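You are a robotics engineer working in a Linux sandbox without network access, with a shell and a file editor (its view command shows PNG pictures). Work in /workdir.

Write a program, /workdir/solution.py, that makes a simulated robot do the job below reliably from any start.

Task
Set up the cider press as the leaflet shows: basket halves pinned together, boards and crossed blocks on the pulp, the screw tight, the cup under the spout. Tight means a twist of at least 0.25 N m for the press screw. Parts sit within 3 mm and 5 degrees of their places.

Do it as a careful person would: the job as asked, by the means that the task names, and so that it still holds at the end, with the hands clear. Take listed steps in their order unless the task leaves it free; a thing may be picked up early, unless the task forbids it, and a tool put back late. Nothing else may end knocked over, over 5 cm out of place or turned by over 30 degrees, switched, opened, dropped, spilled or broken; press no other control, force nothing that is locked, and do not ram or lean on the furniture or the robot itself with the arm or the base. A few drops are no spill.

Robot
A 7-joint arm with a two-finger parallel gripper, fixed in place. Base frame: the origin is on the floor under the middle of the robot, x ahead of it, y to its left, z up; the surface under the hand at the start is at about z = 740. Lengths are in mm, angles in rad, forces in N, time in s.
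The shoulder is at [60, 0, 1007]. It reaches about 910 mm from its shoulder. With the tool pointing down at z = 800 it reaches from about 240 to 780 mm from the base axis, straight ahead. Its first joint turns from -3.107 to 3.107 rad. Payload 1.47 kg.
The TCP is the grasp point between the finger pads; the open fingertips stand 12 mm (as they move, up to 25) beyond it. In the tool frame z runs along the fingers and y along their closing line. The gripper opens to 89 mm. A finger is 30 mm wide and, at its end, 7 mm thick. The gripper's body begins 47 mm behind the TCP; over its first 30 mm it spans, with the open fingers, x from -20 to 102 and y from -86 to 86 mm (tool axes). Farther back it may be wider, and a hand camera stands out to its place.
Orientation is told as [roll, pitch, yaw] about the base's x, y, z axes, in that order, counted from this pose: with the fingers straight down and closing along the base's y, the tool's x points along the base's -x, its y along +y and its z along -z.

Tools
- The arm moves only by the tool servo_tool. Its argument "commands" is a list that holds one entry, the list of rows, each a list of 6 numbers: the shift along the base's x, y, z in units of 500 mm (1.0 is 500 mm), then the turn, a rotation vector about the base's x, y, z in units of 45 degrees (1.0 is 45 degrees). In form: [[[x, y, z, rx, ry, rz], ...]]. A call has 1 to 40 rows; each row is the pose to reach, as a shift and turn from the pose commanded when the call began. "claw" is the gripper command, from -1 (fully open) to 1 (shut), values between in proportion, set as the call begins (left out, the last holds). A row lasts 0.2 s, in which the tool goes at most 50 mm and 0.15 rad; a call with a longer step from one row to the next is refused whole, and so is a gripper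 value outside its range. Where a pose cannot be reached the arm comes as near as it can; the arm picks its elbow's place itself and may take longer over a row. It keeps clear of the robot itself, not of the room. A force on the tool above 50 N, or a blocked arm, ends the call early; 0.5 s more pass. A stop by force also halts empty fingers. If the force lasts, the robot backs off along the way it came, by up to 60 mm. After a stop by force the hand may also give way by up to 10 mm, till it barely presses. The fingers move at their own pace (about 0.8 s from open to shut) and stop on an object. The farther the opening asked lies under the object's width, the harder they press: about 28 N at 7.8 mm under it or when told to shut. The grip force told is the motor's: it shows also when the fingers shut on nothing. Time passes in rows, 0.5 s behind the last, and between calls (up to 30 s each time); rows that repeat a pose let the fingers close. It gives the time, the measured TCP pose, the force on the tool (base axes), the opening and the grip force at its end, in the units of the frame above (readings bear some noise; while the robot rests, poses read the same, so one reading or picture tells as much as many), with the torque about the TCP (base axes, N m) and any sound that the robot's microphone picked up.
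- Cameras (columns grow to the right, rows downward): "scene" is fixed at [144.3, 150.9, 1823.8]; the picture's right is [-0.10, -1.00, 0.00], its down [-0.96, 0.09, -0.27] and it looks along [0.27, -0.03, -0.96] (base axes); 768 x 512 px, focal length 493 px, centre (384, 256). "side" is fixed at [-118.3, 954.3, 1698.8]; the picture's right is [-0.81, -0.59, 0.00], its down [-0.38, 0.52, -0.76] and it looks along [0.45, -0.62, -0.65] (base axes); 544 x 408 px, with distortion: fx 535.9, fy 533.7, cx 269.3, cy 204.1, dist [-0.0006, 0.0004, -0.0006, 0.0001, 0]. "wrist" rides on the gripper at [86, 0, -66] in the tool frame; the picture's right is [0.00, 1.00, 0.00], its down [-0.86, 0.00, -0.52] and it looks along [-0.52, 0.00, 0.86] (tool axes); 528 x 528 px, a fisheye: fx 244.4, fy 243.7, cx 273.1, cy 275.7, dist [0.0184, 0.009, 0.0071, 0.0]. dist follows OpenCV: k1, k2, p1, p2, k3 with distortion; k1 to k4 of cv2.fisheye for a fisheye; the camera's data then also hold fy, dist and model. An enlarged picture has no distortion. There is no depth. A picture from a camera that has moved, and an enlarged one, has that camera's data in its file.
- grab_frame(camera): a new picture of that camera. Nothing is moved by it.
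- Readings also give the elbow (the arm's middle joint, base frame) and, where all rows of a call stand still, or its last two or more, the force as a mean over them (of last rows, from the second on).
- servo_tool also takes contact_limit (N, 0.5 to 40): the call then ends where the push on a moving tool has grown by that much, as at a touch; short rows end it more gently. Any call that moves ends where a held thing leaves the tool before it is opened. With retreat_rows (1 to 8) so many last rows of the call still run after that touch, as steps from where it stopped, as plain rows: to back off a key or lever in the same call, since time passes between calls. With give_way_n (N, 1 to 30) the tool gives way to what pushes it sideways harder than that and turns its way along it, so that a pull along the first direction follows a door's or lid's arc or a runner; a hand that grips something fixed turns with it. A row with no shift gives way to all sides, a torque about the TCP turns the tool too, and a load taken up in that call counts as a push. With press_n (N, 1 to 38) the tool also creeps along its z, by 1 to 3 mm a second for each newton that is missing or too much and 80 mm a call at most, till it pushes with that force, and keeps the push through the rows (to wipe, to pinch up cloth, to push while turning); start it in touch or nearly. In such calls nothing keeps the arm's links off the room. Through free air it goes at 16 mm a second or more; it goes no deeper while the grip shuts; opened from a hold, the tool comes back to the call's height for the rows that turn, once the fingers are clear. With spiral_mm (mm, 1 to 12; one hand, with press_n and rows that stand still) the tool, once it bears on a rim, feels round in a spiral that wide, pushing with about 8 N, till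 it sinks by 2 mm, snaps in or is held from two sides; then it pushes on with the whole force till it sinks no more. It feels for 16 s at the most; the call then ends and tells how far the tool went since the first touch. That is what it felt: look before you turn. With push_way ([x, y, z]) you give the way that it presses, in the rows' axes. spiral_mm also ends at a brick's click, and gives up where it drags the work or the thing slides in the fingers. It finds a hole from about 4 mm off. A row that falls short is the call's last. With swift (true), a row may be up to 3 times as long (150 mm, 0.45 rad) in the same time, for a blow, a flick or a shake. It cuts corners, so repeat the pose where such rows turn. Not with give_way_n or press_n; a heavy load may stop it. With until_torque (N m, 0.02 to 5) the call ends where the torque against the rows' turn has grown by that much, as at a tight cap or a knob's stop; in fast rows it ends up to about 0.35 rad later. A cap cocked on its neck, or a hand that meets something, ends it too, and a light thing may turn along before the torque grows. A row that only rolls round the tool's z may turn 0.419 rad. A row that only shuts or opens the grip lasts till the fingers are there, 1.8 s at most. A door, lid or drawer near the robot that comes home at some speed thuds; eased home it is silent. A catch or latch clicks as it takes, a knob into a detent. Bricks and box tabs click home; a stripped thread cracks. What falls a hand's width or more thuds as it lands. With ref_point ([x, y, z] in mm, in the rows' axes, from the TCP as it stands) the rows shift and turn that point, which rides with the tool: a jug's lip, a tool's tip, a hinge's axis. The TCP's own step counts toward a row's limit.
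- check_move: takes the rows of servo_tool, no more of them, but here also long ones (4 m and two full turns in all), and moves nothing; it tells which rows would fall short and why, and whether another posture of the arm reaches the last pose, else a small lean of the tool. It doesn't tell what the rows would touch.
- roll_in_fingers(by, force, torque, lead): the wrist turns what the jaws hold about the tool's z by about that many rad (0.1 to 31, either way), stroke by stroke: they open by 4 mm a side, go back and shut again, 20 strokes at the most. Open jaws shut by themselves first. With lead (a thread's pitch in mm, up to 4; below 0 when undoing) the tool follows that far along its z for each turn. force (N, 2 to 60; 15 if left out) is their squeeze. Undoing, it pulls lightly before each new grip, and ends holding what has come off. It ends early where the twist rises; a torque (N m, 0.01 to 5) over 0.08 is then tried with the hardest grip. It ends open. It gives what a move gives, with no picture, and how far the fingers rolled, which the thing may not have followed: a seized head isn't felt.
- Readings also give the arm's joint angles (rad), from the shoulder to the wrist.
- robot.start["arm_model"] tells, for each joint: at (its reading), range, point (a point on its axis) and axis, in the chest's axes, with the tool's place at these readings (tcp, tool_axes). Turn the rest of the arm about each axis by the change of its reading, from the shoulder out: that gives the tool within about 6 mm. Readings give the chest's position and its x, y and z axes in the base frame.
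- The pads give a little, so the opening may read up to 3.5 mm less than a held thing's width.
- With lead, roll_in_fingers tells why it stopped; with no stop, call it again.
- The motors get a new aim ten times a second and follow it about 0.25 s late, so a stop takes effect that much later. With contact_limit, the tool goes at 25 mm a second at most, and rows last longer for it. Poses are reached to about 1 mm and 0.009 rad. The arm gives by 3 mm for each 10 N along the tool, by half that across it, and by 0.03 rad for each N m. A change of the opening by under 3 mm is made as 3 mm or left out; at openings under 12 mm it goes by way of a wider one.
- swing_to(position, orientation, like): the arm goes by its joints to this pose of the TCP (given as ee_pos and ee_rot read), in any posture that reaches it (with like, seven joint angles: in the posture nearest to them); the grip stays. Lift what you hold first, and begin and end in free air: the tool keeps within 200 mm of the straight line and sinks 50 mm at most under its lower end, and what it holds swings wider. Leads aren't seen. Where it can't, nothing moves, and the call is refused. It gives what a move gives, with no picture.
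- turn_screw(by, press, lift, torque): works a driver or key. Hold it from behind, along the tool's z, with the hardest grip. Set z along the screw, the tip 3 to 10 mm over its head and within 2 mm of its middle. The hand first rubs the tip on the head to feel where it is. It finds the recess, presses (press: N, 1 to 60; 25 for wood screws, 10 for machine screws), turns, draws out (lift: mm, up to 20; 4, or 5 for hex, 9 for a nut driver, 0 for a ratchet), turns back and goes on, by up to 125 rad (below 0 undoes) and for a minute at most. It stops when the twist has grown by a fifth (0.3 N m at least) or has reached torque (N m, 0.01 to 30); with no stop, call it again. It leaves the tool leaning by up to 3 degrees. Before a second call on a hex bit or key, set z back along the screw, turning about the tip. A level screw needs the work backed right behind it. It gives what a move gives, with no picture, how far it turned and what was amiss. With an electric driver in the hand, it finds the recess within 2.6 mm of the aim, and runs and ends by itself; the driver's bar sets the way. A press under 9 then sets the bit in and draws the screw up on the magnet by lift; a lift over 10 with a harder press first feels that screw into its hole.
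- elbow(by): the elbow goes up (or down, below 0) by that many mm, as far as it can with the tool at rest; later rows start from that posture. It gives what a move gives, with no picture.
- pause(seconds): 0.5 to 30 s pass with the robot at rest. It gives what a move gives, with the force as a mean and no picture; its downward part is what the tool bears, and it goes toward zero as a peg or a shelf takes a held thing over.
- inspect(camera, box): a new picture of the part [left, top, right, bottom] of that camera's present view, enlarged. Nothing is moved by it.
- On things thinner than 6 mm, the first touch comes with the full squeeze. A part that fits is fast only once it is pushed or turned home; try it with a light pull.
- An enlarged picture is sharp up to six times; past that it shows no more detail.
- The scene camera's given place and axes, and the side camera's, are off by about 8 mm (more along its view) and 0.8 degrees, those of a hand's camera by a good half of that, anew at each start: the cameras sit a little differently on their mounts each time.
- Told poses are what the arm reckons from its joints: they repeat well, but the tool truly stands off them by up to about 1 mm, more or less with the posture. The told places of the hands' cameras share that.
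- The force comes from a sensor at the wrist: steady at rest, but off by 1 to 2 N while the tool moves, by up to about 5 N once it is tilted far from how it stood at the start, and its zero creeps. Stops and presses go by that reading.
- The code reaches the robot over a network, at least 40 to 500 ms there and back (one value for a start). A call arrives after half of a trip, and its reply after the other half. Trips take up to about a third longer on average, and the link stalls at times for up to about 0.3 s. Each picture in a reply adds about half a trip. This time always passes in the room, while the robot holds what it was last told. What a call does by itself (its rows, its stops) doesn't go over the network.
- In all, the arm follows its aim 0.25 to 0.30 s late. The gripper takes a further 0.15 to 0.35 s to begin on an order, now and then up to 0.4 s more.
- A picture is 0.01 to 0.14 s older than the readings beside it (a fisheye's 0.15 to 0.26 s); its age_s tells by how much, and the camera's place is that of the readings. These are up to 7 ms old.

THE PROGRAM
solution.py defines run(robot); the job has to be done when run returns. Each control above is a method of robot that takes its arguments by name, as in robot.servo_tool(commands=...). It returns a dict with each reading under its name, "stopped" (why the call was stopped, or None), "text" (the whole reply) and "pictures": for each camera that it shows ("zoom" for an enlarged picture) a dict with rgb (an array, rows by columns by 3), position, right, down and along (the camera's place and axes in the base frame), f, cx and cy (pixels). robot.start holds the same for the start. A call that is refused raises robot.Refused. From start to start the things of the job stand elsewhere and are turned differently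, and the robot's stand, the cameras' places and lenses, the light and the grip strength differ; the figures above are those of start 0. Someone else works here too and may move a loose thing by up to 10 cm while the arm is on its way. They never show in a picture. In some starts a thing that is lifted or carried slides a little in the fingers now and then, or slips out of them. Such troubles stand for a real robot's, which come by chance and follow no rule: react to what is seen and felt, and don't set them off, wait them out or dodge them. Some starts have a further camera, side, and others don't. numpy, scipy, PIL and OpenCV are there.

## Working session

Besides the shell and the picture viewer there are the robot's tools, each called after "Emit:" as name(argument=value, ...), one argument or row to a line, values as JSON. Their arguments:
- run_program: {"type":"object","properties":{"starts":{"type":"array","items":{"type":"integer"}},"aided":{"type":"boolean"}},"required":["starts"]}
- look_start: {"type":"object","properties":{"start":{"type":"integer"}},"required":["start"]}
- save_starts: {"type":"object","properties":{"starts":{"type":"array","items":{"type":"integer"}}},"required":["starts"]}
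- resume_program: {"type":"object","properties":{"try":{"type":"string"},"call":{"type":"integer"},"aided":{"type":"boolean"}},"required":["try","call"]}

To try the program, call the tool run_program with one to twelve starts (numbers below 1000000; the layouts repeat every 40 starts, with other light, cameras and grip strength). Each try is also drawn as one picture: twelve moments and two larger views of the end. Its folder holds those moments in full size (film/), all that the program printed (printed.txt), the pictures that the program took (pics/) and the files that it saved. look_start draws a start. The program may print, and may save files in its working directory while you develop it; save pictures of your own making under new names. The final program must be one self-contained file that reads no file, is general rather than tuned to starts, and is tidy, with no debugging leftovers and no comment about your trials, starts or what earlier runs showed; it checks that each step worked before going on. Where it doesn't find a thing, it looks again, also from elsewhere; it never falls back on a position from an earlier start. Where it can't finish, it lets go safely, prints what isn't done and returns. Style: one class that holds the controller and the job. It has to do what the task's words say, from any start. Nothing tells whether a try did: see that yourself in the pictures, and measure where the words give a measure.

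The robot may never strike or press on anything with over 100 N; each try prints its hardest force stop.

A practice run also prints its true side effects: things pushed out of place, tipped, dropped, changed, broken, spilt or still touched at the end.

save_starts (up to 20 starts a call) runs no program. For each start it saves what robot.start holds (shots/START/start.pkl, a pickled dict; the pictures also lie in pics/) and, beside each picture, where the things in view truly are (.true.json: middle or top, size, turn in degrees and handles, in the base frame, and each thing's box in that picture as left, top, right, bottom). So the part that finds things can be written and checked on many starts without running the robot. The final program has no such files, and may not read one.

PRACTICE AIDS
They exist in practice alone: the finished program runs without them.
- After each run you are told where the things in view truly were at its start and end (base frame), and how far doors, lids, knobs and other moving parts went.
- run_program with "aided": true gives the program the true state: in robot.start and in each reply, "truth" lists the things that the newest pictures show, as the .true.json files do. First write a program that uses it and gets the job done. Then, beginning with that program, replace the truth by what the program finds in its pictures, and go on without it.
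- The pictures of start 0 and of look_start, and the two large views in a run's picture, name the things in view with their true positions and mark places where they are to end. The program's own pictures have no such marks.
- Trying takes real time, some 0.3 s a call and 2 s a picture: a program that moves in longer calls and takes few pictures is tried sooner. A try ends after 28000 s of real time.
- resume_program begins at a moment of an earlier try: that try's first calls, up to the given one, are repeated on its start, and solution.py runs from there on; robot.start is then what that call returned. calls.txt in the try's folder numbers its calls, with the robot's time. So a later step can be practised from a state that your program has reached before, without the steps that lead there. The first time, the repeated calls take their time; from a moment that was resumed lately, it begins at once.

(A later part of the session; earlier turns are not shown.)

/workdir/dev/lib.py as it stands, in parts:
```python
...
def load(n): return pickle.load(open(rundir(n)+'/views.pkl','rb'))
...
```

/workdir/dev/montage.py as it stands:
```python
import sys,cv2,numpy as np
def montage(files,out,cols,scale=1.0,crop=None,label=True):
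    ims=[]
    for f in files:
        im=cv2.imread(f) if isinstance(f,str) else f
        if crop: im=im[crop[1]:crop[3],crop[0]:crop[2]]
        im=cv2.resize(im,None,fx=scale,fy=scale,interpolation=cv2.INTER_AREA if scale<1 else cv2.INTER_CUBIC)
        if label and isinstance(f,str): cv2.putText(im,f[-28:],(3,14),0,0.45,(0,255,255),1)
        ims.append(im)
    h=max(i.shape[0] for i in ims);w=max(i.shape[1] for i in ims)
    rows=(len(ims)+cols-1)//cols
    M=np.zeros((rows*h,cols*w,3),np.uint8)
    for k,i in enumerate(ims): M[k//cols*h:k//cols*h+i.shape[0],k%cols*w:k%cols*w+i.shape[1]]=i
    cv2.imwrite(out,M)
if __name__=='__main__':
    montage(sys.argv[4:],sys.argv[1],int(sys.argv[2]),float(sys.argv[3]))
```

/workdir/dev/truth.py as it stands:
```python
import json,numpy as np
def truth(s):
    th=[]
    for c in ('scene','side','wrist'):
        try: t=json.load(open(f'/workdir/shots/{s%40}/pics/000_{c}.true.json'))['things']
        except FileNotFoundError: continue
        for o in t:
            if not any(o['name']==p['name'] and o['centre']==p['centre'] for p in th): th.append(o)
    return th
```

Emit:
run_program(
  starts=[101,69,70,111,73,74,75,76,77,78],
  aided=true,
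)

```text
start 101: the program ran to its end; ended at 1252 s after 555 calls; force stops 0; side effects: none; picture: runs/031_start101/film.png
truly, at the start (base frame, mm): press stand middle [475.0, 100.0, 824.0], turned -90.0 degrees; basket half middle [538.0, 369.0, 795.0], turned 2.0 degrees; pressing board middle [382.0, 459.0, 753.0], turned 0.0 degrees; basket half middle [682.0, -151.0, 795.0], turned 39.0 degrees; pressing board middle [358.0, -309.0, 753.0], turned 179.0 degrees; pressing block middle [291.0, 115.0, 750.0], turned 20.0 degrees; pressing block middle [317.0, 282.0, 750.0], turned -158.0 degrees; pressing block middle [376.0, 378.0, 750.0], turned -57.0 degrees; pressing block middle [536.0, 271.0, 750.0], turned -164.0 degrees; thrust disc middle [437.0, -74.0, 749.0], turned -90.0 degrees; locking pin middle [290.0, -56.0, 782.0], turned -93.0 degrees; locking pin middle [287.0, -111.0, 782.0], turned -93.0 degrees; juice cup middle [437.0, 262.0, 766.0], turned 82.0 degrees; press screw middle [449.0, -184.0, 758.0], turned 104.0 degrees; pin rack middle [287.0, -121.0, 760.0], turned -93.0 degrees
truly, at the end (base frame, mm): press stand middle [475.0, 100.0, 824.0], turned -90.0 degrees; basket half middle [468.0, 101.0, 879.0], turned 90.0 degrees; pressing board middle [535.0, 101.0, 912.0], turned -90.0 degrees; basket half middle [544.0, 101.0, 879.0], turned -89.0 degrees; pressing board middle [473.0, 102.0, 912.0], turned 90.0 degrees; pressing block middle [506.0, 127.0, 935.0], turned 90.0 degrees; pressing block middle [504.0, 75.0, 935.0], turned -90.0 degrees; pressing block middle [531.0, 100.0, 955.0], turned -180.0 degrees; pressing block middle [479.0, 100.0, 955.0], turned 179.0 degrees; thrust disc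 middle [505.0, 101.0, 974.0], turned 0.0 degrees; locking pin middle [505.0, 184.0, 924.0], turned -91.0 degrees; locking pin middle [506.0, 19.0, 924.0], turned -90.0 degrees; juice cup middle [370.0, 101.0, 782.0], turned 141.0 degrees; press screw middle [505.0, 100.0, 950.0], turned -67.0 degrees; leaflet middle [767.0, 193.0, 873.0], turned -89.0 degrees; pin rack middle [287.0, -121.0, 760.0], turned -93.0 degrees
The cider press is set up.

start 69: the program ran to its end; ended at 941 s after 449 calls; force stops 0; side effects: none; picture: runs/031_start69/film.png
truly, at the start (base frame, mm): press stand middle [301.0, 513.0, 824.0], turned -45.0 degrees; basket half middle [208.0, 768.0, 795.0], turned -56.0 degrees; pressing board middle [78.0, 709.0, 753.0], turned 68.0 degrees; basket half middle [565.0, 500.0, 795.0], turned 26.0 degrees; pressing board middle [588.0, 298.0, 753.0], turned 157.0 degrees; pressing block middle [57.0, 524.0, 750.0], turned -42.0 degrees; pressing block middle [27.0, 557.0, 750.0], turned -50.0 degrees; pressing block middle [150.0, 604.0, 750.0], turned 164.0 degrees; pressing block middle [-40.0, 632.0, 750.0], turned 1.0 degrees; thrust disc middle [409.0, 320.0, 749.0], turned -47.0 degrees; locking pin middle [311.0, 236.0, 782.0], turned -39.0 degrees; locking pin middle [354.0, 202.0, 782.0], turned -39.0 degrees; juice cup middle [87.0, 456.0, 766.0], turned -32.0 degrees; press screw middle [183.0, 352.0, 758.0], turned 89.0 degrees
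truly, at the end (base frame, mm): press stand middle [301.0, 513.0, 824.0], turned -45.0 degrees; basket half middle [349.0, 561.0, 879.0], turned -45.0 degrees; pressing board middle [300.0, 512.0, 912.0], turned 135.0 degrees; basket half middle [295.0, 508.0, 879.0], turned 134.0 degrees; pressing board middle [345.0, 556.0, 912.0], turned -45.0 degrees; pressing block middle [303.0, 515.0, 955.0], turned -135.0 degrees; pressing block middle [304.0, 553.0, 935.0], turned -45.0 degrees; pressing block middle [341.0, 552.0, 955.0], turned -135.0 degrees; pressing block middle [339.0, 516.0, 935.0], turned -45.0 degrees; thrust disc middle [321.0, 534.0, 974.0], turned -91.0 degrees; locking pin middle [379.0, 474.0, 924.0], turned -45.0 degrees; locking pin middle [264.0, 593.0, 924.0], turned -46.0 degrees; juice cup middle [225.0, 439.0, 782.0], turned 133.0 degrees; press screw middle [322.0, 534.0, 950.0], turned -126.0 degrees; pin rack middle [362.0, 195.0, 760.0], turned -39.0 degrees
The cider press is set up.

start 70: the program ran to its end; ended at 1253 s after 597 calls; force stops 1, the hardest at 53 N; side effects: none; picture: runs/031_start70/film.png
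truly, at the start (base frame, mm): press stand middle [368.0, 493.0, 824.0], turned -47.0 degrees; basket half middle [223.0, 714.0, 795.0], turned -39.0 degrees; pressing board middle [54.0, 717.0, 753.0], turned 164.0 degrees; basket half middle [669.0, 493.0, 795.0], turned 30.0 degrees; pressing board middle [503.0, 227.0, 753.0], turned 153.0 degrees; pressing block middle [69.0, 515.0, 750.0], turned -42.0 degrees; pressing block middle [110.0, 481.0, 750.0], turned 116.0 degrees; pressing block middle [-46.0, 653.0, 750.0], turned -58.0 degrees; pressing block middle [8.0, 571.0, 750.0], turned 81.0 degrees; thrust disc middle [174.0, 371.0, 749.0], turned 24.0 degrees; locking pin middle [315.0, 265.0, 782.0], turned -45.0 degrees; locking pin middle [354.0, 226.0, 782.0], turned -45.0 degrees; juice cup middle [174.0, 549.0, 766.0], turned -128.0 degrees; press screw middle [432.0, 99.0, 758.0], turned -76.0 degrees; pin rack middle [361.0, 219.0, 760.0], turned -45.0 degrees
truly, at the end (base frame, mm): press stand middle [368.0, 493.0, 824.0], turned -47.0 degrees; basket half middle [418.0, 540.0, 879.0], turned -47.0 degrees; pressing board middle [367.0, 492.0, 912.0], turned 133.0 degrees; basket half middle [363.0, 488.0, 879.0], turned 133.0 degrees; pressing board middle [412.0, 535.0, 912.0], turned -47.0 degrees; pressing block middle [409.0, 532.0, 955.0], turned 43.0 degrees; pressing block middle [371.0, 496.0, 955.0], turned -136.0 degrees; pressing block middle [408.0, 495.0, 935.0], turned 133.0 degrees; pressing block middle [373.0, 533.0, 935.0], turned -47.0 degrees; thrust disc middle [391.0, 514.0, 974.0], turned 2.0 degrees; locking pin middle [446.0, 454.0, 924.0], turned -45.0 degrees; locking pin middle [333.0, 574.0, 924.0],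 turned -47.0 degrees; juice cup middle [293.0, 421.0, 782.0], turned 66.0 degrees; press screw middle [390.0, 514.0, 950.0], turned -56.0 degrees; pin rack middle [361.0, 219.0, 760.0], turned -45.0 degrees
The cider press is set up.

start 111: the program ran to its end; ended at 933 s after 408 calls; force stops 0; side effects: none; picture: runs/031_start111/film.png
truly, at the start (base frame, mm): press stand middle [475.0, 150.0, 824.0], turned -90.0 degrees; basket half middle [541.0, 389.0, 795.0], turned 79.0 degrees; pressing board middle [401.0, 476.0, 753.0], turned -59.0 degrees; basket half middle [579.0, -81.0, 795.0], turned -56.0 degrees; pressing board middle [398.0, -199.0, 753.0], turned -78.0 degrees; pressing block middle [282.0, 320.0, 750.0], turned -85.0 degrees; pressing block middle [275.0, 256.0, 750.0], turned 92.0 degrees; pressing block middle [283.0, 391.0, 750.0], turned 53.0 degrees; pressing block middle [278.0, 516.0, 750.0], turned 159.0 degrees; thrust disc middle [408.0, -48.0, 749.0], turned -104.0 degrees; locking pin middle [278.0, 0.0, 782.0], turned -90.0 degrees; locking pin middle [278.0, -55.0, 782.0], turned -90.0 degrees; juice cup middle [417.0, 332.0, 766.0], turned 106.0 degrees; press screw middle [278.0, -125.0, 801.0], turned -90.0 degrees; leaflet middle [755.0, 385.0, 873.0], turned -96.0 degrees; short green log middle [330.0, 585.0, 750.0], turned 0.0 degrees
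truly, at the end (base frame, mm): press stand middle [475.0, 150.0, 824.0], turned -90.0 degrees; basket half middle [468.0, 150.0, 879.0], turned 90.0 degrees; pressing board middle [473.0, 151.0, 912.0], turned 90.0 degrees; basket half middle [543.0, 150.0, 879.0], turned -90.0 degrees; pressing board middle [537.0, 150.0, 912.0], turned -90.0 degrees; pressing block middle [505.0, 125.0, 935.0], turned -90.0 degrees; pressing block middle [531.0, 149.0, 955.0], turned 0.0 degrees; pressing block middle [505.0, 177.0, 935.0], turned -90.0 degrees; pressing block middle [479.0, 151.0, 955.0], turned 0.0 degrees; thrust disc middle [505.0, 149.0, 974.0], turned 165.0 degrees; locking pin middle [505.0, 233.0, 924.0], turned -89.0 degrees; locking pin middle [505.0, 68.0, 924.0], turned 90.0 degrees; juice cup middle [370.0, 151.0, 782.0], turned -166.0 degrees; press screw middle [505.0, 150.0, 950.0], turned -26.0 degrees; pin rack middle [278.0, -66.0, 760.0], turned -90.0 degrees
The cider press is set up.

start 73: the program ran to its end; ended at 944 s after 432 calls; force stops 0; side effects: none; picture: runs/031_start73/film.png
truly, at the start (base frame, mm): press stand middle [484.0, 99.0, 824.0], turned -89.0 degrees; basket half middle [592.0, 330.0, 795.0], turned -84.0 degrees; pressing board middle [460.0, 475.0, 753.0], turned -109.0 degrees; basket half middle [553.0, -170.0, 795.0], turned -90.0 degrees; pressing board middle [467.0, -190.0, 753.0], turned 96.0 degrees; pressing block middle [309.0, 28.0, 750.0], turned -178.0 degrees; pressing block middle [291.0, 436.0, 750.0], turned 178.0 degrees; pressing block middle [283.0, 248.0, 750.0], turned 123.0 degrees; pressing block middle [325.0, 348.0, 750.0], turned -85.0 degrees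; thrust disc middle [662.0, -141.0, 749.0], turned -113.0 degrees; locking pin middle [338.0, -130.0, 782.0], turned -110.0 degrees; locking pin middle [319.0, -181.0, 782.0], turned -110.0 degrees; juice cup middle [457.0, 305.0, 766.0], turned -117.0 degrees; press screw middle [295.0, -247.0, 801.0], turned -110.0 degrees; pin rack middle [315.0, -190.0, 760.0], turned -110.0 degrees
truly, at the end (base frame, mm): press stand middle [484.0, 99.0, 824.0], turned -89.0 degrees; basket half middle [476.0, 99.0, 879.0], turned 91.0 degrees; pressing board middle [481.0, 99.0, 912.0], turned 91.0 degrees; basket half middle [552.0, 100.0, 879.0], turned -89.0 degrees; pressing board middle [545.0, 100.0, 912.0], turned -89.0 degrees; pressing block middle [540.0, 100.0, 955.0], turned 1.0 degrees; pressing block middle [515.0, 73.0, 935.0], turned 91.0 degrees; pressing block middle [514.0, 125.0, 935.0], turned 91.0 degrees; pressing block middle [487.0, 99.0, 955.0], turned 1.0 degrees; thrust disc middle [513.0, 99.0, 974.0], turned 99.0 degrees; locking pin middle [515.0, 16.0, 924.0], turned -87.0 degrees; locking pin middle [512.0, 183.0, 924.0], turned -89.0 degrees; juice cup middle [379.0, 96.0, 782.0], turned 65.0 degrees; press screw middle [514.0, 99.0, 950.0], turned 122.0 degrees; leaflet middle [768.0, 266.0, 873.0], turned -88.0 degrees
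The cider press is set up.

start 74: the program ran to its end; ended at 958 s after 414 calls; force stops 0; side effects: none; picture: runs/031_start74/film.png
truly, at the start (base frame, mm): press stand middle [301.0, 513.0, 824.0], turned -45.0 degrees; basket half middle [186.0, 760.0, 795.0], turned 114.0 degrees; pressing board middle [53.0, 716.0, 753.0], turned -47.0 degrees; basket half middle [593.0, 483.0, 795.0], turned 102.0 degrees; pressing board middle [590.0, 224.0, 753.0], turned 165.0 degrees; pressing block middle [68.0, 509.0, 750.0], turned -40.0 degrees; pressing block middle [-13.0, 561.0, 750.0], turned 62.0 degrees; pressing block middle [138.0, 618.0, 750.0], turned -44.0 degrees; pressing block middle [-59.0, 638.0, 750.0], turned -24.0 degrees; thrust disc middle [421.0, 350.0, 749.0], turned -39.0 degrees; locking pin middle [354.0, 231.0, 782.0], turned -38.0 degrees; locking pin middle [398.0, 198.0, 782.0], turned -38.0 degrees; juice cup middle [111.0, 427.0, 766.0], turned 175.0 degrees; press screw middle [223.0, 326.0, 758.0], turned -19.0 degrees
truly, at the end (base frame, mm): press stand middle [300.0, 513.0, 824.0], turned -45.0 degrees; basket half middle [347.0, 561.0, 879.0], turned -45.0 degrees; pressing board middle [343.0, 556.0, 912.0], turned -45.0 degrees; basket half middle [295.0, 507.0, 879.0], turned 135.0 degrees; pressing board middle [300.0, 513.0, 912.0], turned 135.0 degrees; pressing block middle [302.0, 517.0, 955.0], turned -135.0 degrees; pressing block middle [339.0, 516.0, 935.0], turned -46.0 degrees; pressing block middle [340.0, 552.0, 955.0], turned 45.0 degrees; pressing block middle [303.0, 552.0, 935.0], turned -45.0 degrees; thrust disc middle [322.0, 534.0, 974.0], turned -25.0 degrees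; locking pin middle [379.0, 476.0, 924.0], turned -44.0 degrees; locking pin middle [262.0, 592.0, 924.0], turned -45.0 degrees; juice cup middle [226.0, 438.0, 782.0], turned -140.0 degrees; press screw middle [321.0, 534.0, 950.0], turned 140.0 degrees
The cider press is set up.

start 75: the program ran to its end; ended at 1044 s after 464 calls; force stops 0; side effects: none; picture: runs/031_start75/film.png
truly, at the start (base frame, mm): press stand middle [452.0, 90.0, 824.0], turned -89.0 degrees; basket half middle [592.0, 336.0, 795.0], turned -90.0 degrees; pressing board middle [469.0, 389.0, 753.0], turned -27.0 degrees; basket half middle [699.0, -76.0, 795.0], turned 121.0 degrees; pressing board middle [456.0, -263.0, 753.0], turned -166.0 degrees; pressing block middle [339.0, 245.0, 750.0], turned -89.0 degrees; pressing block middle [289.0, 424.0, 750.0], turned -82.0 degrees; pressing block middle [282.0, 332.0, 750.0], turned -73.0 degrees; pressing block middle [535.0, 519.0, 750.0], turned 121.0 degrees; thrust disc middle [419.0, -105.0, 749.0], turned -90.0 degrees; locking pin middle [312.0, -78.0, 782.0], turned -91.0 degrees; locking pin middle [311.0, -133.0, 782.0], turned -91.0 degrees; juice cup middle [453.0, 262.0, 766.0], turned -74.0 degrees; press screw middle [309.0, -203.0, 801.0], turned -91.0 degrees; pin rack middle [310.0, -143.0, 760.0], turned -91.0 degrees; leaflet middle [761.0, 286.0, 873.0], turned -88.0 degrees
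truly, at the end (base frame, mm): press stand middle [452.0, 90.0, 824.0], turned -89.0 degrees; basket half middle [444.0, 91.0, 879.0], turned 91.0 degrees; pressing board middle [450.0, 91.0, 912.0], turned 91.0 degrees; basket half middle [519.0, 91.0, 879.0], turned -89.0 degrees; pressing board middle [513.0, 91.0, 912.0], turned -89.0 degrees; pressing block middle [508.0, 92.0, 955.0], turned -179.0 degrees; pressing block middle [482.0, 65.0, 935.0], turned -89.0 degrees; pressing block middle [481.0, 117.0, 935.0], turned -89.0 degrees; pressing block middle [456.0, 92.0, 955.0], turned 1.0 degrees; thrust disc middle [482.0, 91.0, 974.0], turned -149.0 degrees; locking pin middle [480.0, 174.0, 924.0], turned -89.0 degrees; locking pin middle [483.0, 8.0, 924.0], turned 91.0 degrees; juice cup middle [347.0, 90.0, 782.0], turned 17.0 degrees; press screw middle [482.0, 91.0, 950.0], turned 134.0 degrees; pin rack middle [310.0, -143.0, 760.0], turned -91.0 degrees
The cider press is set up.

start 76: the program ran to its end; ended at 1933 s after 694 calls; force stops 0; side effects: none; picture: runs/031_start76/film.png
truly, at the start (base frame, mm): press stand middle [529.0, 54.0, 824.0], turned -89.0 degrees; basket half middle [619.0, 398.0, 795.0], turned -93.0 degrees; pressing board middle [418.0, 383.0, 753.0], turned -99.0 degrees; basket half middle [728.0, -170.0, 795.0], turned -147.0 degrees; pressing board middle [505.0, -329.0, 753.0], turned 154.0 degrees; pressing block middle [323.0, 202.0, 750.0], turned -171.0 degrees; pressing block middle [455.0, 220.0, 750.0], turned -112.0 degrees; pressing block middle [323.0, 52.0, 750.0], turned 98.0 degrees; pressing block middle [323.0, 355.0, 750.0], turned -166.0 degrees; thrust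 disc middle [471.0, -175.0, 749.0], turned -61.0 degrees; locking pin middle [353.0, -106.0, 782.0], turned -95.0 degrees; locking pin middle [349.0, -161.0, 782.0], turned -95.0 degrees; juice cup middle [580.0, 240.0, 766.0], turned -132.0 degrees; press screw middle [340.0, -331.0, 758.0], turned 38.0 degrees; pin rack middle [348.0, -171.0, 760.0], turned -95.0 degrees
truly, at the end (base frame, mm): press stand middle [529.0, 54.0, 824.0], turned -89.0 degrees; basket half middle [522.0, 54.0, 879.0], turned 91.0 degrees; pressing board middle [589.0, 56.0, 912.0], turned -89.0 degrees; basket half middle [596.0, 56.0, 879.0], turned -89.0 degrees; pressing board middle [527.0, 53.0, 912.0], turned 91.0 degrees; pressing block middle [558.0, 80.0, 935.0], turned 91.0 degrees; pressing block middle [584.0, 56.0, 955.0], turned -179.0 degrees; pressing block middle [532.0, 52.0, 955.0], turned 1.0 degrees; pressing block middle [559.0, 28.0, 935.0], turned 91.0 degrees; thrust disc middle [559.0, 54.0, 974.0], turned 177.0 degrees; locking pin middle [561.0, -27.0, 924.0], turned -88.0 degrees; locking pin middle [557.0, 138.0, 924.0], turned -89.0 degrees; juice cup middle [424.0, 50.0, 782.0], turned -36.0 degrees; press screw middle [559.0, 55.0, 950.0], turned -87.0 degrees; pin rack middle [348.0, -171.0, 760.0], turned -95.0 degrees; leaflet middle [819.0, 212.0, 873.0], turned -89.0 degrees
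The cider press is set up.

start 77: the program ran to its end; ended at 1184 s after 526 calls; force stops 0; side effects: none; picture: runs/031_start77/film.png
truly, at the start (base frame, mm): press stand middle [551.0, 185.0, 824.0], turned -90.0 degrees; basket half middle [622.0, 509.0, 795.0], turned -88.0 degrees; pressing board middle [509.0, 503.0, 753.0], turned 84.0 degrees; basket half middle [762.0, -6.0, 795.0], turned 3.0 degrees; pressing board middle [596.0, -185.0, 753.0], turned -106.0 degrees; pressing block middle [407.0, 368.0, 750.0], turned -132.0 degrees; pressing block middle [357.0, 179.0, 750.0], turned -36.0 degrees; pressing block middle [320.0, 412.0, 750.0], turned 170.0 degrees; pressing block middle [392.0, 465.0, 750.0], turned -32.0 degrees; thrust disc middle [528.0, -19.0, 749.0], turned -90.0 degrees; locking pin middle [353.0, 31.0, 782.0], turned -93.0 degrees; locking pin middle [350.0, -24.0, 782.0], turned -93.0 degrees; juice cup middle [507.0, 382.0, 766.0], turned -71.0 degrees; press screw middle [343.0, -190.0, 758.0], turned -152.0 degrees; pin rack middle [349.0, -34.0, 760.0], turned -93.0 degrees
truly, at the end (base frame, mm): press stand middle [551.0, 185.0, 824.0], turned -90.0 degrees; basket half middle [619.0, 185.0, 879.0], turned -90.0 degrees; pressing board middle [548.0, 185.0, 912.0], turned 90.0 degrees; basket half middle [543.0, 185.0, 879.0], turned 90.0 degrees; pressing board middle [612.0, 184.0, 912.0], turned -90.0 degrees; pressing block middle [581.0, 211.0, 935.0], turned 90.0 degrees; pressing block middle [606.0, 185.0, 955.0], turned 0.0 degrees; pressing block middle [555.0, 184.0, 955.0], turned 180.0 degrees; pressing block middle [580.0, 159.0, 935.0], turned -90.0 degrees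; thrust disc middle [581.0, 184.0, 974.0], turned 89.0 degrees; locking pin middle [580.0, 102.0, 924.0], turned -90.0 degrees; locking pin middle [581.0, 268.0, 924.0], turned -90.0 degrees; juice cup middle [445.0, 186.0, 782.0], turned -41.0 degrees; press screw middle [581.0, 185.0, 950.0], turned 117.0 degrees; pin rack middle [349.0, -34.0, 760.0], turned -93.0 degrees; leaflet middle [832.0, 335.0, 873.0], turned -90.0 degrees
The cider press is set up.

start 78: the program ran to its end; ended at 944 s after 452 calls; force stops 0; side effects: none; picture: runs/031_start78/film.png
truly, at the start (base frame, mm): press stand middle [491.0, 131.0, 824.0], turned -85.0 degrees; basket half middle [570.0, 412.0, 795.0], turned -91.0 degrees; pressing board middle [451.0, 427.0, 753.0], turned -96.0 degrees; basket half middle [706.0, -67.0, 795.0], turned -98.0 degrees; pressing board middle [458.0, -241.0, 753.0], turned 125.0 degrees; pressing block middle [297.0, 215.0, 750.0], turned -5.0 degrees; pressing block middle [363.0, 321.0, 750.0], turned 47.0 degrees; pressing block middle [263.0, 453.0, 750.0], turned 165.0 degrees; pressing block middle [355.0, 457.0, 750.0], turned -73.0 degrees; thrust disc middle [450.0, -62.0, 749.0], turned -119.0 degrees; locking pin middle [309.0, -98.0, 782.0], turned -91.0 degrees; locking pin middle [308.0, -153.0, 782.0], turned -91.0 degrees; juice cup middle [463.0, 304.0, 766.0], turned -77.0 degrees; press screw middle [295.0, 32.0, 758.0], turned 35.0 degrees; pin rack middle [308.0, -163.0, 760.0], turned -91.0 degrees
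truly, at the end (base frame, mm): press stand middle [491.0, 131.0, 824.0], turned -85.0 degrees; basket half middle [484.0, 130.0, 879.0], turned 94.0 degrees; pressing board middle [489.0, 131.0, 912.0], turned 95.0 degrees; basket half middle [559.0, 137.0, 879.0], turned -86.0 degrees; pressing board middle [553.0, 137.0, 912.0], turned -86.0 degrees; pressing block middle [495.0, 132.0, 955.0], turned 5.0 degrees; pressing block middle [519.0, 159.0, 935.0], turned -86.0 degrees; pressing block middle [547.0, 135.0, 955.0], turned 5.0 degrees; pressing block middle [524.0, 108.0, 935.0], turned -85.0 degrees; thrust disc middle [522.0, 133.0, 974.0], turned -24.0 degrees; locking pin middle [527.0, 52.0, 924.0], turned -84.0 degrees; locking pin middle [515.0, 216.0, 924.0], turned -85.0 degrees; juice cup middle [386.0, 121.0, 782.0], turned 49.0 degrees; press screw middle [521.0, 133.0, 950.0], turned -125.0 degrees; leaflet middle [767.0, 323.0, 873.0], turned -90.0 degrees
The cider press is set up.
```

```bash
cd /workdir; export OMP_NUM_THREADS=1; python3 dev/final.py 31 2>&1 | cut -c1-330; for s in 101 69 70 111 73 74 75 76 77 78; do echo "== $s"; grep "SETBACK\|SLIP\|HARD\|NUDGE\|TEXT" runs/031_start$s/dbg.txt | cut -c1-130; done
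```

```text
101 bas(-1,-1,0) bas(0,-1,0) pin(0,-1,0) pin(-1,-2,0) boa(1,-2,0) boa(1,-1,0) blo(-1,-1,0) blo(1,-1,0) blo(0,0,0) blo(0,0,0) dis(0,-1,0) scr(0,0,-13) cup(0,-1,0)
111 bas(-1,0,0) bas(1,0,0) pin(0,0,0) pin(0,-1,0) boa(1,-1,0) boa(-1,0,0) blo(0,-1,0) blo(0,-1,0) blo(0,1,0) blo(0,-1,0) dis(0,1,0) scr(0,0,-13) cup(0,-1,0)
69 bas(-1,-1,0) bas(1,0,0) pin(0,0,0) pin(2,0,0) boa(0,0,0) boa(-1,1,0) blo(0,0,0) blo(1,-1,0) blo(0,1,0) blo(1,0,0) dis(1,-1,0) scr(0,0,-13) cup(1,-1,0)
70 bas(-1,0,0) bas(0,0,0) pin(0,0,0) pin(0,-1,0) boa(0,0,0) boa(0,-1,0) blo(-1,0,0) blo(-1,0,0) blo(-1,-1,0) blo(0,0,0) dis(-1,0,0) scr(0,0,-13) cup(-1,2,0)
73 bas(0,0,0) bas(1,0,0) pin(1,0,0) pin(0,1,0) boa(2,0,0) boa(0,0,0) blo(0,1,0) blo(-1,1,0) blo(0,0,0) blo(1,0,0) dis(1,1,0) scr(0,1,-13) cup(0,1,0)
74 bas(-1,1,0) bas(1,-1,0) pin(1,0,0) pin(0,-1,0) boa(-1,0,0) boa(0,0,0) blo(0,1,0) blo(0,-1,0) blo(0,1,0) blo(0,-1,0) dis(0,1,0) scr(0,0,-13) cup(0,1,0)
75 bas(-1,-1,0) bas(2,0,0) pin(1,0,0) pin(0,0,0) boa(1,-1,0) boa(0,0,0) blo(1,0,0) blo(0,0,0) blo(0,-1,0) blo(0,-2,0) dis(0,0,0) scr(0,0,-13) cup(0,-2,0)
76 bas(-1,0,0) bas(1,-1,0) pin(1,0,0) pin(-1,-1,0) boa(1,1,0) boa(1,-1,0) blo(1,1,0) blo(0,1,0) blo(1,-1,0) blo(1,2,0) dis(0,1,0) scr(0,0,-13) cup(0,2,0)
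77 bas(0,0,0) bas(1,0,0) pin(0,0,0) pin(1,0,0) boa(2,0,0) boa(0,1,0) blo(0,0,0) blo(1,0,0) blo(1,0,0) blo(0,1,0) dis(0,1,0) scr(0,0,-13) cup(1,-1,0)
78 bas(-1,0,0) bas(0,0,0) pin(-1,0,0) pin(1,-1,0) boa(1,0,0) boa(-1,-1,0) blo(0,1,0) blo(-1,0,0) blo(0,1,0) blo(0,-1,0) dis(-1,1,0) scr(0,1,-13) cup(0,1,0)
== 101
311 SETBACK something has been moved near the block
398 grip block [0.0 11.9 31.6 | -23.5 23.5 87.8] 32 2.28 to [-26.0 0.0 205.0 | 0.0 0.0 0.0] NUDGE 2.0
443 grip block [0.0 -6.8 30.5 | -11.8 11.8 89.4] 32 2.91 to [26.0 0.0 205.0 | 0.0 0.0 0.0] NUDGE 2.3
== 69
371 SETBACK the screw is not where it was
== 70
398    SLIP at [ 531.  308. 1045.] gap 0.0
398    TEXT heard: thud
398 SETBACK the screw has slipped out
438    SLIP at [ 492.  334. 1137.] gap 0.0
438    TEXT heard: thud
438 SETBACK the screw has slipped out
483 SETBACK the arm was stopped on its way
== 111
227 SETBACK the block is not where it was
== 73
 65 grip basket half [66.8 0.0 108.9 | -0.0 -0.0 -90.0] 24 1.0 to [-0.2 0.0 84.0 | 0.0 0.0 0.0] NUDGE 1.9
397 SETBACK the cup is not where it was
== 74
 95 grip basket half [66.8 0.0 108.9 | -0.0 -0.0 -90.0] 24 1.0 to [-0.2 0.0 84.0 | 0.0 0.0 0.0] NUDGE 1.8
== 75
== 76
256 SETBACK something has been moved near the block
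320 SETBACK the fingers missed the block
326 grip board [30.0 -0.0 38.6 | 0.0 -0.0 90.0] 24 2.9 to [-0.4 0.0 159.0 | 0.0 0.0 180.0] NUDGE 1.8
355 SETBACK the fingers missed the block
361 SETBACK no grip was found for the block
448 SETBACK the arm was stopped on its way
476 grip board [30.0 -0.0 38.6 | 0.0 -0.0 90.0] 24 2.79 to [0.4 0.0 159.0 | 0.0 0.0 0.0] NUDGE 2.6
== 77
 38 SETBACK the basket half is not where it was
354 SETBACK the screw is not where it was
398 SETBACK no free way for the arm
445 SETBACK the arm was stopped on its way
== 78
268 SETBACK the block is not where it was
```

```bash
cd /workdir; f() { awk -v a=$2 -v b=$3 '$1>=a && $1<=b' runs/031_start$1/dbg.txt | grep -v "cand\|stand 0\|bench\|missing \[\]\|  press\|CHECK\|review\|novel" | cut -c1-165; echo; }; f 70 378 398; f 70 425 438;  f 70 468 486; f 77 385 399; f 77 436 446
```

```text
379    held 0.95 0.86 128 [0.0 0.0 -0.2 | 0.0 -0.2 -0.1] 11.6 T(0.6 0.2 -0.1) M(-0.0 -0.0 0.7) tilt 79/79
379    short -0.8 [ 0.7  0.  -0.4] E(-0.0 -1.2 0.4) z5.3
382    track screw 0.88 0.93 155 [0.6 0.4 0.4 | 0.2 -0.2 0.3]
382 grip screw [-8.3 2.2 119.5 | -7.9 -59.6 -13.6] 63 2.17 to [0.0 0.0 162.0 | 0.0 0.0 0.0] 
384    swing [ 0.58  0.12 -0.73 -0.01  0.44  0.05 -0.28] 84.53 None
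389    doubt screw 0.74 0.95 176 [-2.2 1.1 -0.4 | 0.2 1.3 -8.6] E(-0.1 -0.8 0.9) z5.7
391    track screw 0.78 1.0 171 [0.3 0.2 -1.0 | 0.4 -0.2 -2.0]
393    track screw 0.77 0.94 191 [2.9 -0.1 1.6 | -0.0 -1.5 12.8]
396    track screw 0.76 1.0 182 [-0.9 0.4 -0.7 | 0.2 0.6 -4.6]
396    bias 52.0 E(0.8 -1.3 0.8) z5.8 
398    SLIP at [ 531.  308. 1045.] gap 0.0
398    TEXT heard: thud
398 SETBACK the screw has slipped out

428    doubt screw 0.63 0.99 166 [1.2 -1.1 -0.1 | -0.6 -0.4 -1.7] E(-0.1 -0.7 -0.6) z5.0
429    swing [ 0.33  0.04 -0.42  0.    0.26 -0.03 -0.16] 49.26 None
431    track screw 0.71 0.78 189 [-0.0 1.2 0.4 | 0.5 0.4 22.6]
433    track screw 0.73 1.0 189 [-2.1 1.2 0.5 | 0.8 0.2 36.3]
436    track screw 0.82 1.0 187 [-0.6 -1.9 -1.0 | -0.8 0.5 4.1]
436    bias 52.8 E(0.1 -1.0 0.8) z5.9 
438    SLIP at [ 492.  334. 1137.] gap 0.0
438    TEXT heard: thud
438 SETBACK the screw has slipped out

469    identify screw 4 [553. 282.   6.] 0.12 496 [595.3 245.0 753.8 | 2.0 -14.0 71.1] E(93.2 135.2 57.7) z13.8
478    route 1090.0 300 -2 226
479    ELBOW 186 [ 0.67 -1.03  0.34  2.27  0.11  1.71 -0.29] want [ 1.48 -0.9   0.    2.26 -0.24  1.76  0.24]
479    swing [-0.81 -0.12  0.34  0.01  0.35 -0.04 -0.53] 185.93 None
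481    swing [-0.23 -0.01  0.07  0.01  0.1  -0.09 -0.16] 62.71 None
483    stop stopped in row 16: the force on the tool passed it of 23 [-99.3 19.1 -57.9 | 21.4 1.5 -32.4] [-1.6  5.4  1. ]
483 SETBACK the arm was stopped on its way
484    route 910.0 120 2 58
484    swing [ 0.32 -0.01 -0.13 -0.03 -0.09  0.14  0.18] 72.53 None
486    swing [-0.36 -0.02  0.26  0.    0.15 -0.03 -0.14] 53.87 None

390    identify screw 4 [ 506. -166.    6.] 0.22 792 [398.0 -126.1 808.7 | -134.5 4.0 -93.6] E(-41.0 8.2 31.9) z68.7
394    doubt cup 0.73 1.0 110 [-0.1 0.2 0.4 | -0.0 0.0 0.0] E(-0.6 0.7 0.0) z0.0
398 SETBACK no free way for the arm

437    swing [-0.28 -0.03  0.22  0.02  0.11 -0.07 -0.15] 58.73 None
440    ELBOW 219 [ 0.48 -1.32 -0.49  2.81 -0.43  1.58  2.17] want [-0.26 -1.13  0.    2.84  0.06  1.44  1.57]
440    swing [ 0.75 -0.18 -0.49 -0.03 -0.49  0.14  0.6 ] 218.69 None
443    swing [ 0.23 -0.01 -0.17 -0.01 -0.15  0.02  0.17] 64.69 None
445    ELBOW 24 [ 0.71 -1.14 -0.06  2.84 -0.09  1.44 -0.85] want [ 0.62 -1.13  0.    2.84 -0.03  1.44 -0.92]
445    stop stopped in row 16: the arm was blocked (forearm on of 25 [-37.9 -7.5 1.9 | 1.1 1.0 51.2] [-0.1 -0.2 -0.1]
445 SETBACK the arm was stopped on its way
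```

```bash
cd /workdir; f() { awk -v a=$2 -v b=$3 '$1>=a && $1<=b' runs/031_start$1/dbg.txt | grep -v "cand\|stand 0\|bench\|missing \[\]\|  press\|CHECK\|review\|novel\|held\|swing" | cut -c1-150; echo; }; f 76 250 500
```

```text
251 grip block [-0.0 -0.0 27.4 | 0.0 -0.0 90.0] 32 1.99 to [0.0 26.0 185.0 | 0.0 0.0 90.0] 
256    doubt block 0.07 0.0 84 [-0.7 -6.2 -0.0 | -0.0 -0.0 5.8] E(176.3 -354.2 -0.0) z-0.0
256 SETBACK something has been moved near the block
265    doubt screw 0.76 0.93 320 [0.8 -0.5 -0.3 | -0.3 -0.4 1.4] E(0.0 -0.5 0.7) z6.4
276    identify block 4 [ 499. -302.    6.] 0.26 433 [561.6 -260.3 749.4 | 0.5 -97.4 0.7] E(228.7 -312.4 -1.9) z9.4
280    doubt disc 0.79 1.0 226 [3.7 -3.5 1.0 | -0.0 0.0 0.0] E(-1.9 2.0 0.0) z0.0
284    ELBOW 118 [-0.27 -0.8   0.46  2.65 -0.17  1.46  2.  ] want [ 0.3  -0.7   0.    2.63 -0.42  1.57  2.31]
287    ELBOW 212 [-0.14 -1.32 -0.47  2.82 -0.42  1.57  2.21] want [-0.86 -1.15  0.    2.85  0.05  1.44  1.63]
291    ELBOW 299 [ 0.62 -1.47 -0.59  2.79 -0.61  1.76  0.9 ] want [-0.38 -1.15  0.    2.84 -0.    1.44  0.09]
293    ELBOW 386 [ 1.46 -1.66 -0.64  2.74 -0.73  2.02 -0.59] want [ 0.15 -1.15  0.    2.84 -0.06  1.44 -1.63]
295    ELBOW 310 [ 1.   -1.18 -0.96  2.45 -0.82  1.65  0.82] want [-0.36 -0.52  0.    2.53 -0.    1.19  0.  ]
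297    identify block 4 [260. -75.   6.] 0.29 431 [249.9 -52.8 729.1 | -46.7 -0.9 -173.5] E(-68.1 -104.7 -12.2) z-10.9
308    identify block 4 [500.  35. 165.] 0.61 374 [525.5 51.3 932.1 | 171.9 3.2 -49.2] E(65.2 -169.0 173.6) z192.1
311 grip block [0.0 0.3 36.9 | -0.5 0.5 90.0] 33 7.06 to [440.0 360.0 740.0 | -0.0 -0.0 -135.0] 
316    track block 0.62 1.0 79 [-0.5 -1.2 0.3 | 0.1 0.0 0.2]
318    track block 0.61 1.0 77 [0.2 -1.7 -0.1 | -0.2 -0.0 -0.3]
320 SETBACK the fingers missed the block
326 grip board [30.0 -0.0 38.6 | 0.0 -0.0 90.0] 24 2.9 to [-0.4 0.0 159.0 | 0.0 0.0 180.0] NUDGE 1.8
329    track board 0.97 1.0 163 [0.4 -0.3 -0.0 | -0.0 -0.0 0.1]
331    track board 0.87 1.0 165 [0.3 -0.1 0.0 | -0.0 -0.0 -0.2]
333    track board 0.93 1.0 112 [0.0 0.1 -0.0 | -0.0 -0.0 0.2]
335    track board 0.96 1.0 112 [0.3 -0.0 0.0 | 0.0 -0.0 -0.0]
335    bias 14.0 E(0.3 1.4 -0.0) z159.0 
340    short 0.1 [ 0.2 -0.2 -0.3] E(0.1 2.2 0.1) z159.1
346 grip block [-0.0 0.3 36.9 | -0.5 0.5 90.0] 33 8.0 to [440.0 360.0 740.0 | -0.0 -0.0 -135.0] 
351    track block 0.59 1.0 77 [-0.6 -5.1 0.4 | -0.0 -0.0 -0.0]
353    track block 0.62 1.0 75 [-0.0 -0.1 0.0 | 0.0 0.0 0.0]
355 SETBACK the fingers missed the block
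361 SETBACK no grip was found for the block
377    identify block 4 [537. 320.   6.] 0.32 377 [560.3 266.7 752.0 | 125.7 -1.9 -127.6] E(95.3 46.7 2.1) z12.0
388    identify block 4 [582. -72.   6.] 0.54 264 [623.2 -30.7 771.1 | 65.0 66.2 -69.1] E(168.5 -260.7 21.8) z31.1
388    identify block 4 [580. -65.  30.] 0.54 273 [628.2 -40.7 761.4 | -3.3 -3.9 -87.8] E(173.1 -259.9 21.4) z21.4
388    identify block 4 [574. -48.  88.] 0.37 353 [613.7 -33.9 849.7 | 3.9 -14.8 -87.7] E(156.6 -252.7 109.4) z109.7
388    identify block 4 [567. -25. 165.] 0.34 415 [612.3 -1.6 929.8 | 141.4 -68.0 -74.9] E(149.9 -219.1 173.6) z189.8
388    identify block 4 [565. -17. 192.] 0.43 432 [538.3 36.2 954.4 | 90.5 1.6 -153.2] E(74.5 -184.1 209.3) z214.4
388    identify block 4 [563. -11. 215.] 0.45 449 [582.8 42.9 951.6 | -95.9 0.7 -149.8] E(136.9 -176.9 205.8) z211.6
397    identify block 4 [549. 235.   6.] 0.4 364 [583.5 224.3 799.6 | -5.1 86.7 125.0] E(130.6 13.3 53.4) z59.6
397    identify block 4 [549. 225.  30.] 0.36 385 [578.2 221.1 810.3 | -5.3 86.0 124.1] E(125.4 10.0 64.2) z70.3
397    identify block 4 [546. 162. 192.] 0.37 423 [577.9 141.9 966.3 | -110.6 -119.5 -38.5] E(124.3 -73.4 207.6) z226.3
397    identify block 4 [546. 152. 215.] 0.35 444 [545.4 99.9 992.1 | 92.3 -84.7 -109.0] E(81.9 -114.9 240.9) z252.1
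414    identify block 4 [399. 443.   6.] 0.5 423 [387.8 495.2 746.3 | 72.9 -70.1 67.6] E(65.0 130.2 -4.2) z6.3
426    identify block 4 [522. 116.   6.] 0.41 332 [494.4 142.3 770.3 | -84.2 81.5 61.1] E(39.0 -68.2 17.1) z30.3
426    identify block 4 [520. 124.  30.] 0.45 350 [522.5 164.4 763.4 | 59.1 59.7 -71.5] E(67.9 -65.3 15.6) z23.4
426    identify block 4 [514. 142.  88.] 0.28 422 [516.5 148.0 855.5 | 37.4 -2.4 85.4] E(65.1 -76.2 113.8) z115.5
428    ELBOW 161 [ 0.45 -0.74  0.74  2.54 -0.05  1.31  1.8 ] want [ 1.35 -0.52  0.    2.52 -0.46  1.45  2.24]
431    ELBOW 133 [ 0.95 -0.99 -0.42  2.74 -0.3   1.33  2.11] want [ 0.42 -0.9   0.    2.76  0.06  1.28  1.74]
440    identify block 4 [246. 194.   6.] 0.21 445 [229.2 174.8 781.9 | 55.8 -32.5 19.0] E(-96.9 -35.7 36.3) z41.9
446    ELBOW 143 [-1.42 -0.99  0.44  2.73  0.05  1.51  1.71] want [-0.84 -0.88  0.    2.72 -0.25  1.56  2.09]
448    ELBOW 304 [-1.2  -1.36  0.72  2.72  0.46  1.68  1.1 ] want [-0.13 -0.95  0.    2.75 -0.17  1.52  1.95]
448    stop None of 17 [107.2 20.7 14.6 | -7.0 1.2 36.1] [ 0.3 -0.1  0. ]
448 SETBACK the arm was stopped on its way
456    doubt cup 0.94 0.95 288 [-2.7 -0.8 -0.2 | -0.0 -0.0 -0.0] E(-0.6 1.6 0.0) z0.0
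456    doubt block 0.85 0.51 111 [-1.9 2.5 -0.3 | -0.0 0.0 0.0] E(-0.4 -0.4 0.0) z0.0
458    doubt block 0.79 1.0 158 [-2.6 -0.3 -0.2 | -0.0 0.0 -0.0] E(0.2 -1.0 -0.0) z-0.0
470    identify block 4 [516.  59.  88.] 0.34 265 [497.1 23.2 860.8 | 37.0 -29.6 14.9] E(170.4 -35.1 117.6) z120.8
470    identify block 4 [516.  59. 165.] 0.49 387 [527.6 55.1 931.9 | 2.4 -148.0 1.0] E(67.3 -165.1 173.5) z191.9
470    identify block 4 [516.  59. 192.] 0.48 421 [544.7 51.8 967.7 | 175.3 2.9 -38.4] E(85.5 -168.3 208.6) z227.7
470    identify block 4 [516.  59. 215.] 0.44 426 [516.0 61.4 947.2 | -65.8 1.6 -165.5] E(67.9 -158.6 204.5) z207.2
476 grip board [30.0 -0.0 38.6 | 0.0 -0.0 90.0] 24 2.79 to [0.4 0.0 159.0 | 0.0 0.0 0.0] NUDGE 2.6
479    track board 0.92 1.0 191 [0.7 0.2 0.0 | 0.0 -0.0 0.1]
481    track board 0.95 0.99 160 [0.2 -0.4 0.0 | 0.0 -0.0 0.0]
483    track board 0.95 1.0 113 [-0.3 -0.0 -0.0 | 0.0 -0.0 -0.1]
485    track board 0.9 0.99 104 [0.7 0.1 0.0 | 0.0 -0.0 0.6]
485    bias 14.0 E(-0.8 0.7 0.0) z159.0 
490    short -0.2 [ 0.4 -0.3  0.6] E(-0.7 0.8 -0.2) z158.8
496 grip block [-0.0 -5.2 30.5 | 11.8 11.8 -89.4] 32 2.41 to [0.0 26.0 185.0 | 0.0 0.0 90.0] 
```

```bash
cd /workdir; grep -n "cand\|hunch\|missing" runs/031_start76/dbg.txt | cut -c1-150 | head -40; cat dev/show.py | head -30
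```

```text
8: 33    cand basket half [0.82 1.   0.75 0.94 1.  ] 638 E(-0.6 3.3 -0.0) z-0.0
9: 34    cand block [0.57 1.   0.66 0.85 1.  ] 111 E(176.3 -354.0 -0.0) z-0.0
10: 34    cand pin [0.82 1.   0.61 0.   1.  ] 131 E(-0.7 1.0 0.0) z40.0
11: 34    cand pin [0.65 1.   0.85 0.12 1.  ] 135 E(-0.7 -0.7 0.0) z40.0
12: 35    cand screw [0.51 1.   0.33 0.53 1.  ] 232 E(0.7 -2.7 -2.6) z-0.5
13: 35    cand screw [0.5  1.   0.35 0.72 1.  ] 261 E(2.6 3.2 -0.3) z4.2
17: 41    cand pin [0.88 1.   0.81 0.16 1.  ] 145 E(1.8 -1.3 0.0) z40.0
23: 58    cand screw [0.79 1.   0.73 0.61 1.  ] 217 E(0.4 0.7 0.5) z5.9
24: 58 missing []
156:281    cand block [0.94 0.73 0.63 0.9  0.95] 112 E(-1.0 -3.1 0.0) z0.0
172:308 missing []
183:323 missing []
208:358 missing []
216:365    cand block [0.94 0.85 0.61 0.9  0.94] 112 E(-0.9 -2.9 0.0) z0.0
231:401    cand block [0.8  1.   0.64 0.88 1.  ] 136 E(-4.8 -2.6 0.0) z0.0
262:473    cand block [0.97 0.92 0.69 0.96 0.95] 112 E(-1.0 -3.2 0.0) z0.0
264:473 missing []
# usage: show.py run scale overlay(0/1) calls...
import sys; sys.path.insert(0,'/workdir/dev'); from lib import *
D=load(sys.argv[1]); sc=float(sys.argv[2]); ims=[]
for c in map(int,sys.argv[4:]):
    v=mkview(min(D,key=lambda d:abs(d['call']-c)))
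    its=[(SHAPES[k],p,(0,0,255) if h else (0,255,0),[s@inv(q) for kk,q,_ in v.things if q is not p for s in SHAPES[kk].solids]) for k,p,h in v.things] if sys.argv[3]=='1' else []
    ims.append(draw(v,its,sc))
montage(ims,'/tmp/m1.png',min(len(ims),max(1,int(1600/528/sc))))
```

```bash
cd /workdir; export OMP_NUM_THREADS=1; python3 - <<'EOF'
import sys; sys.path.insert(0,'/workdir/dev')
from lib import *
D=load('31_76'); print([(d['call'],d['picture'].get('model','z')[:4]) for d in D if 12<d['call']<42 or 276<d['call']<283])
EOF
python3 dev/show.py 31_76 1 1 16 34 281
```

```text
[(14, 'z'), (16, 'fish'), (17, 'z'), (18, 'z'), (19, 'z'), (20, 'z'), (21, 'z'), (22, 'z'), (23, 'z'), (24, 'z'), (27, 'fish'), (28, 'z'), (29, 'z'), (30, 'z'), (31, 'z'), (32, 'z'), (33, 'z'), (34, 'z'), (35, 'z'), (37, 'fish'), (38, 'z'), (39, 'z'), (40, 'z'), (41, 'z'), (278, 'fish'), (279, 'z'), (280, 'z'), (281, 'z'), (282, 'z')]
```

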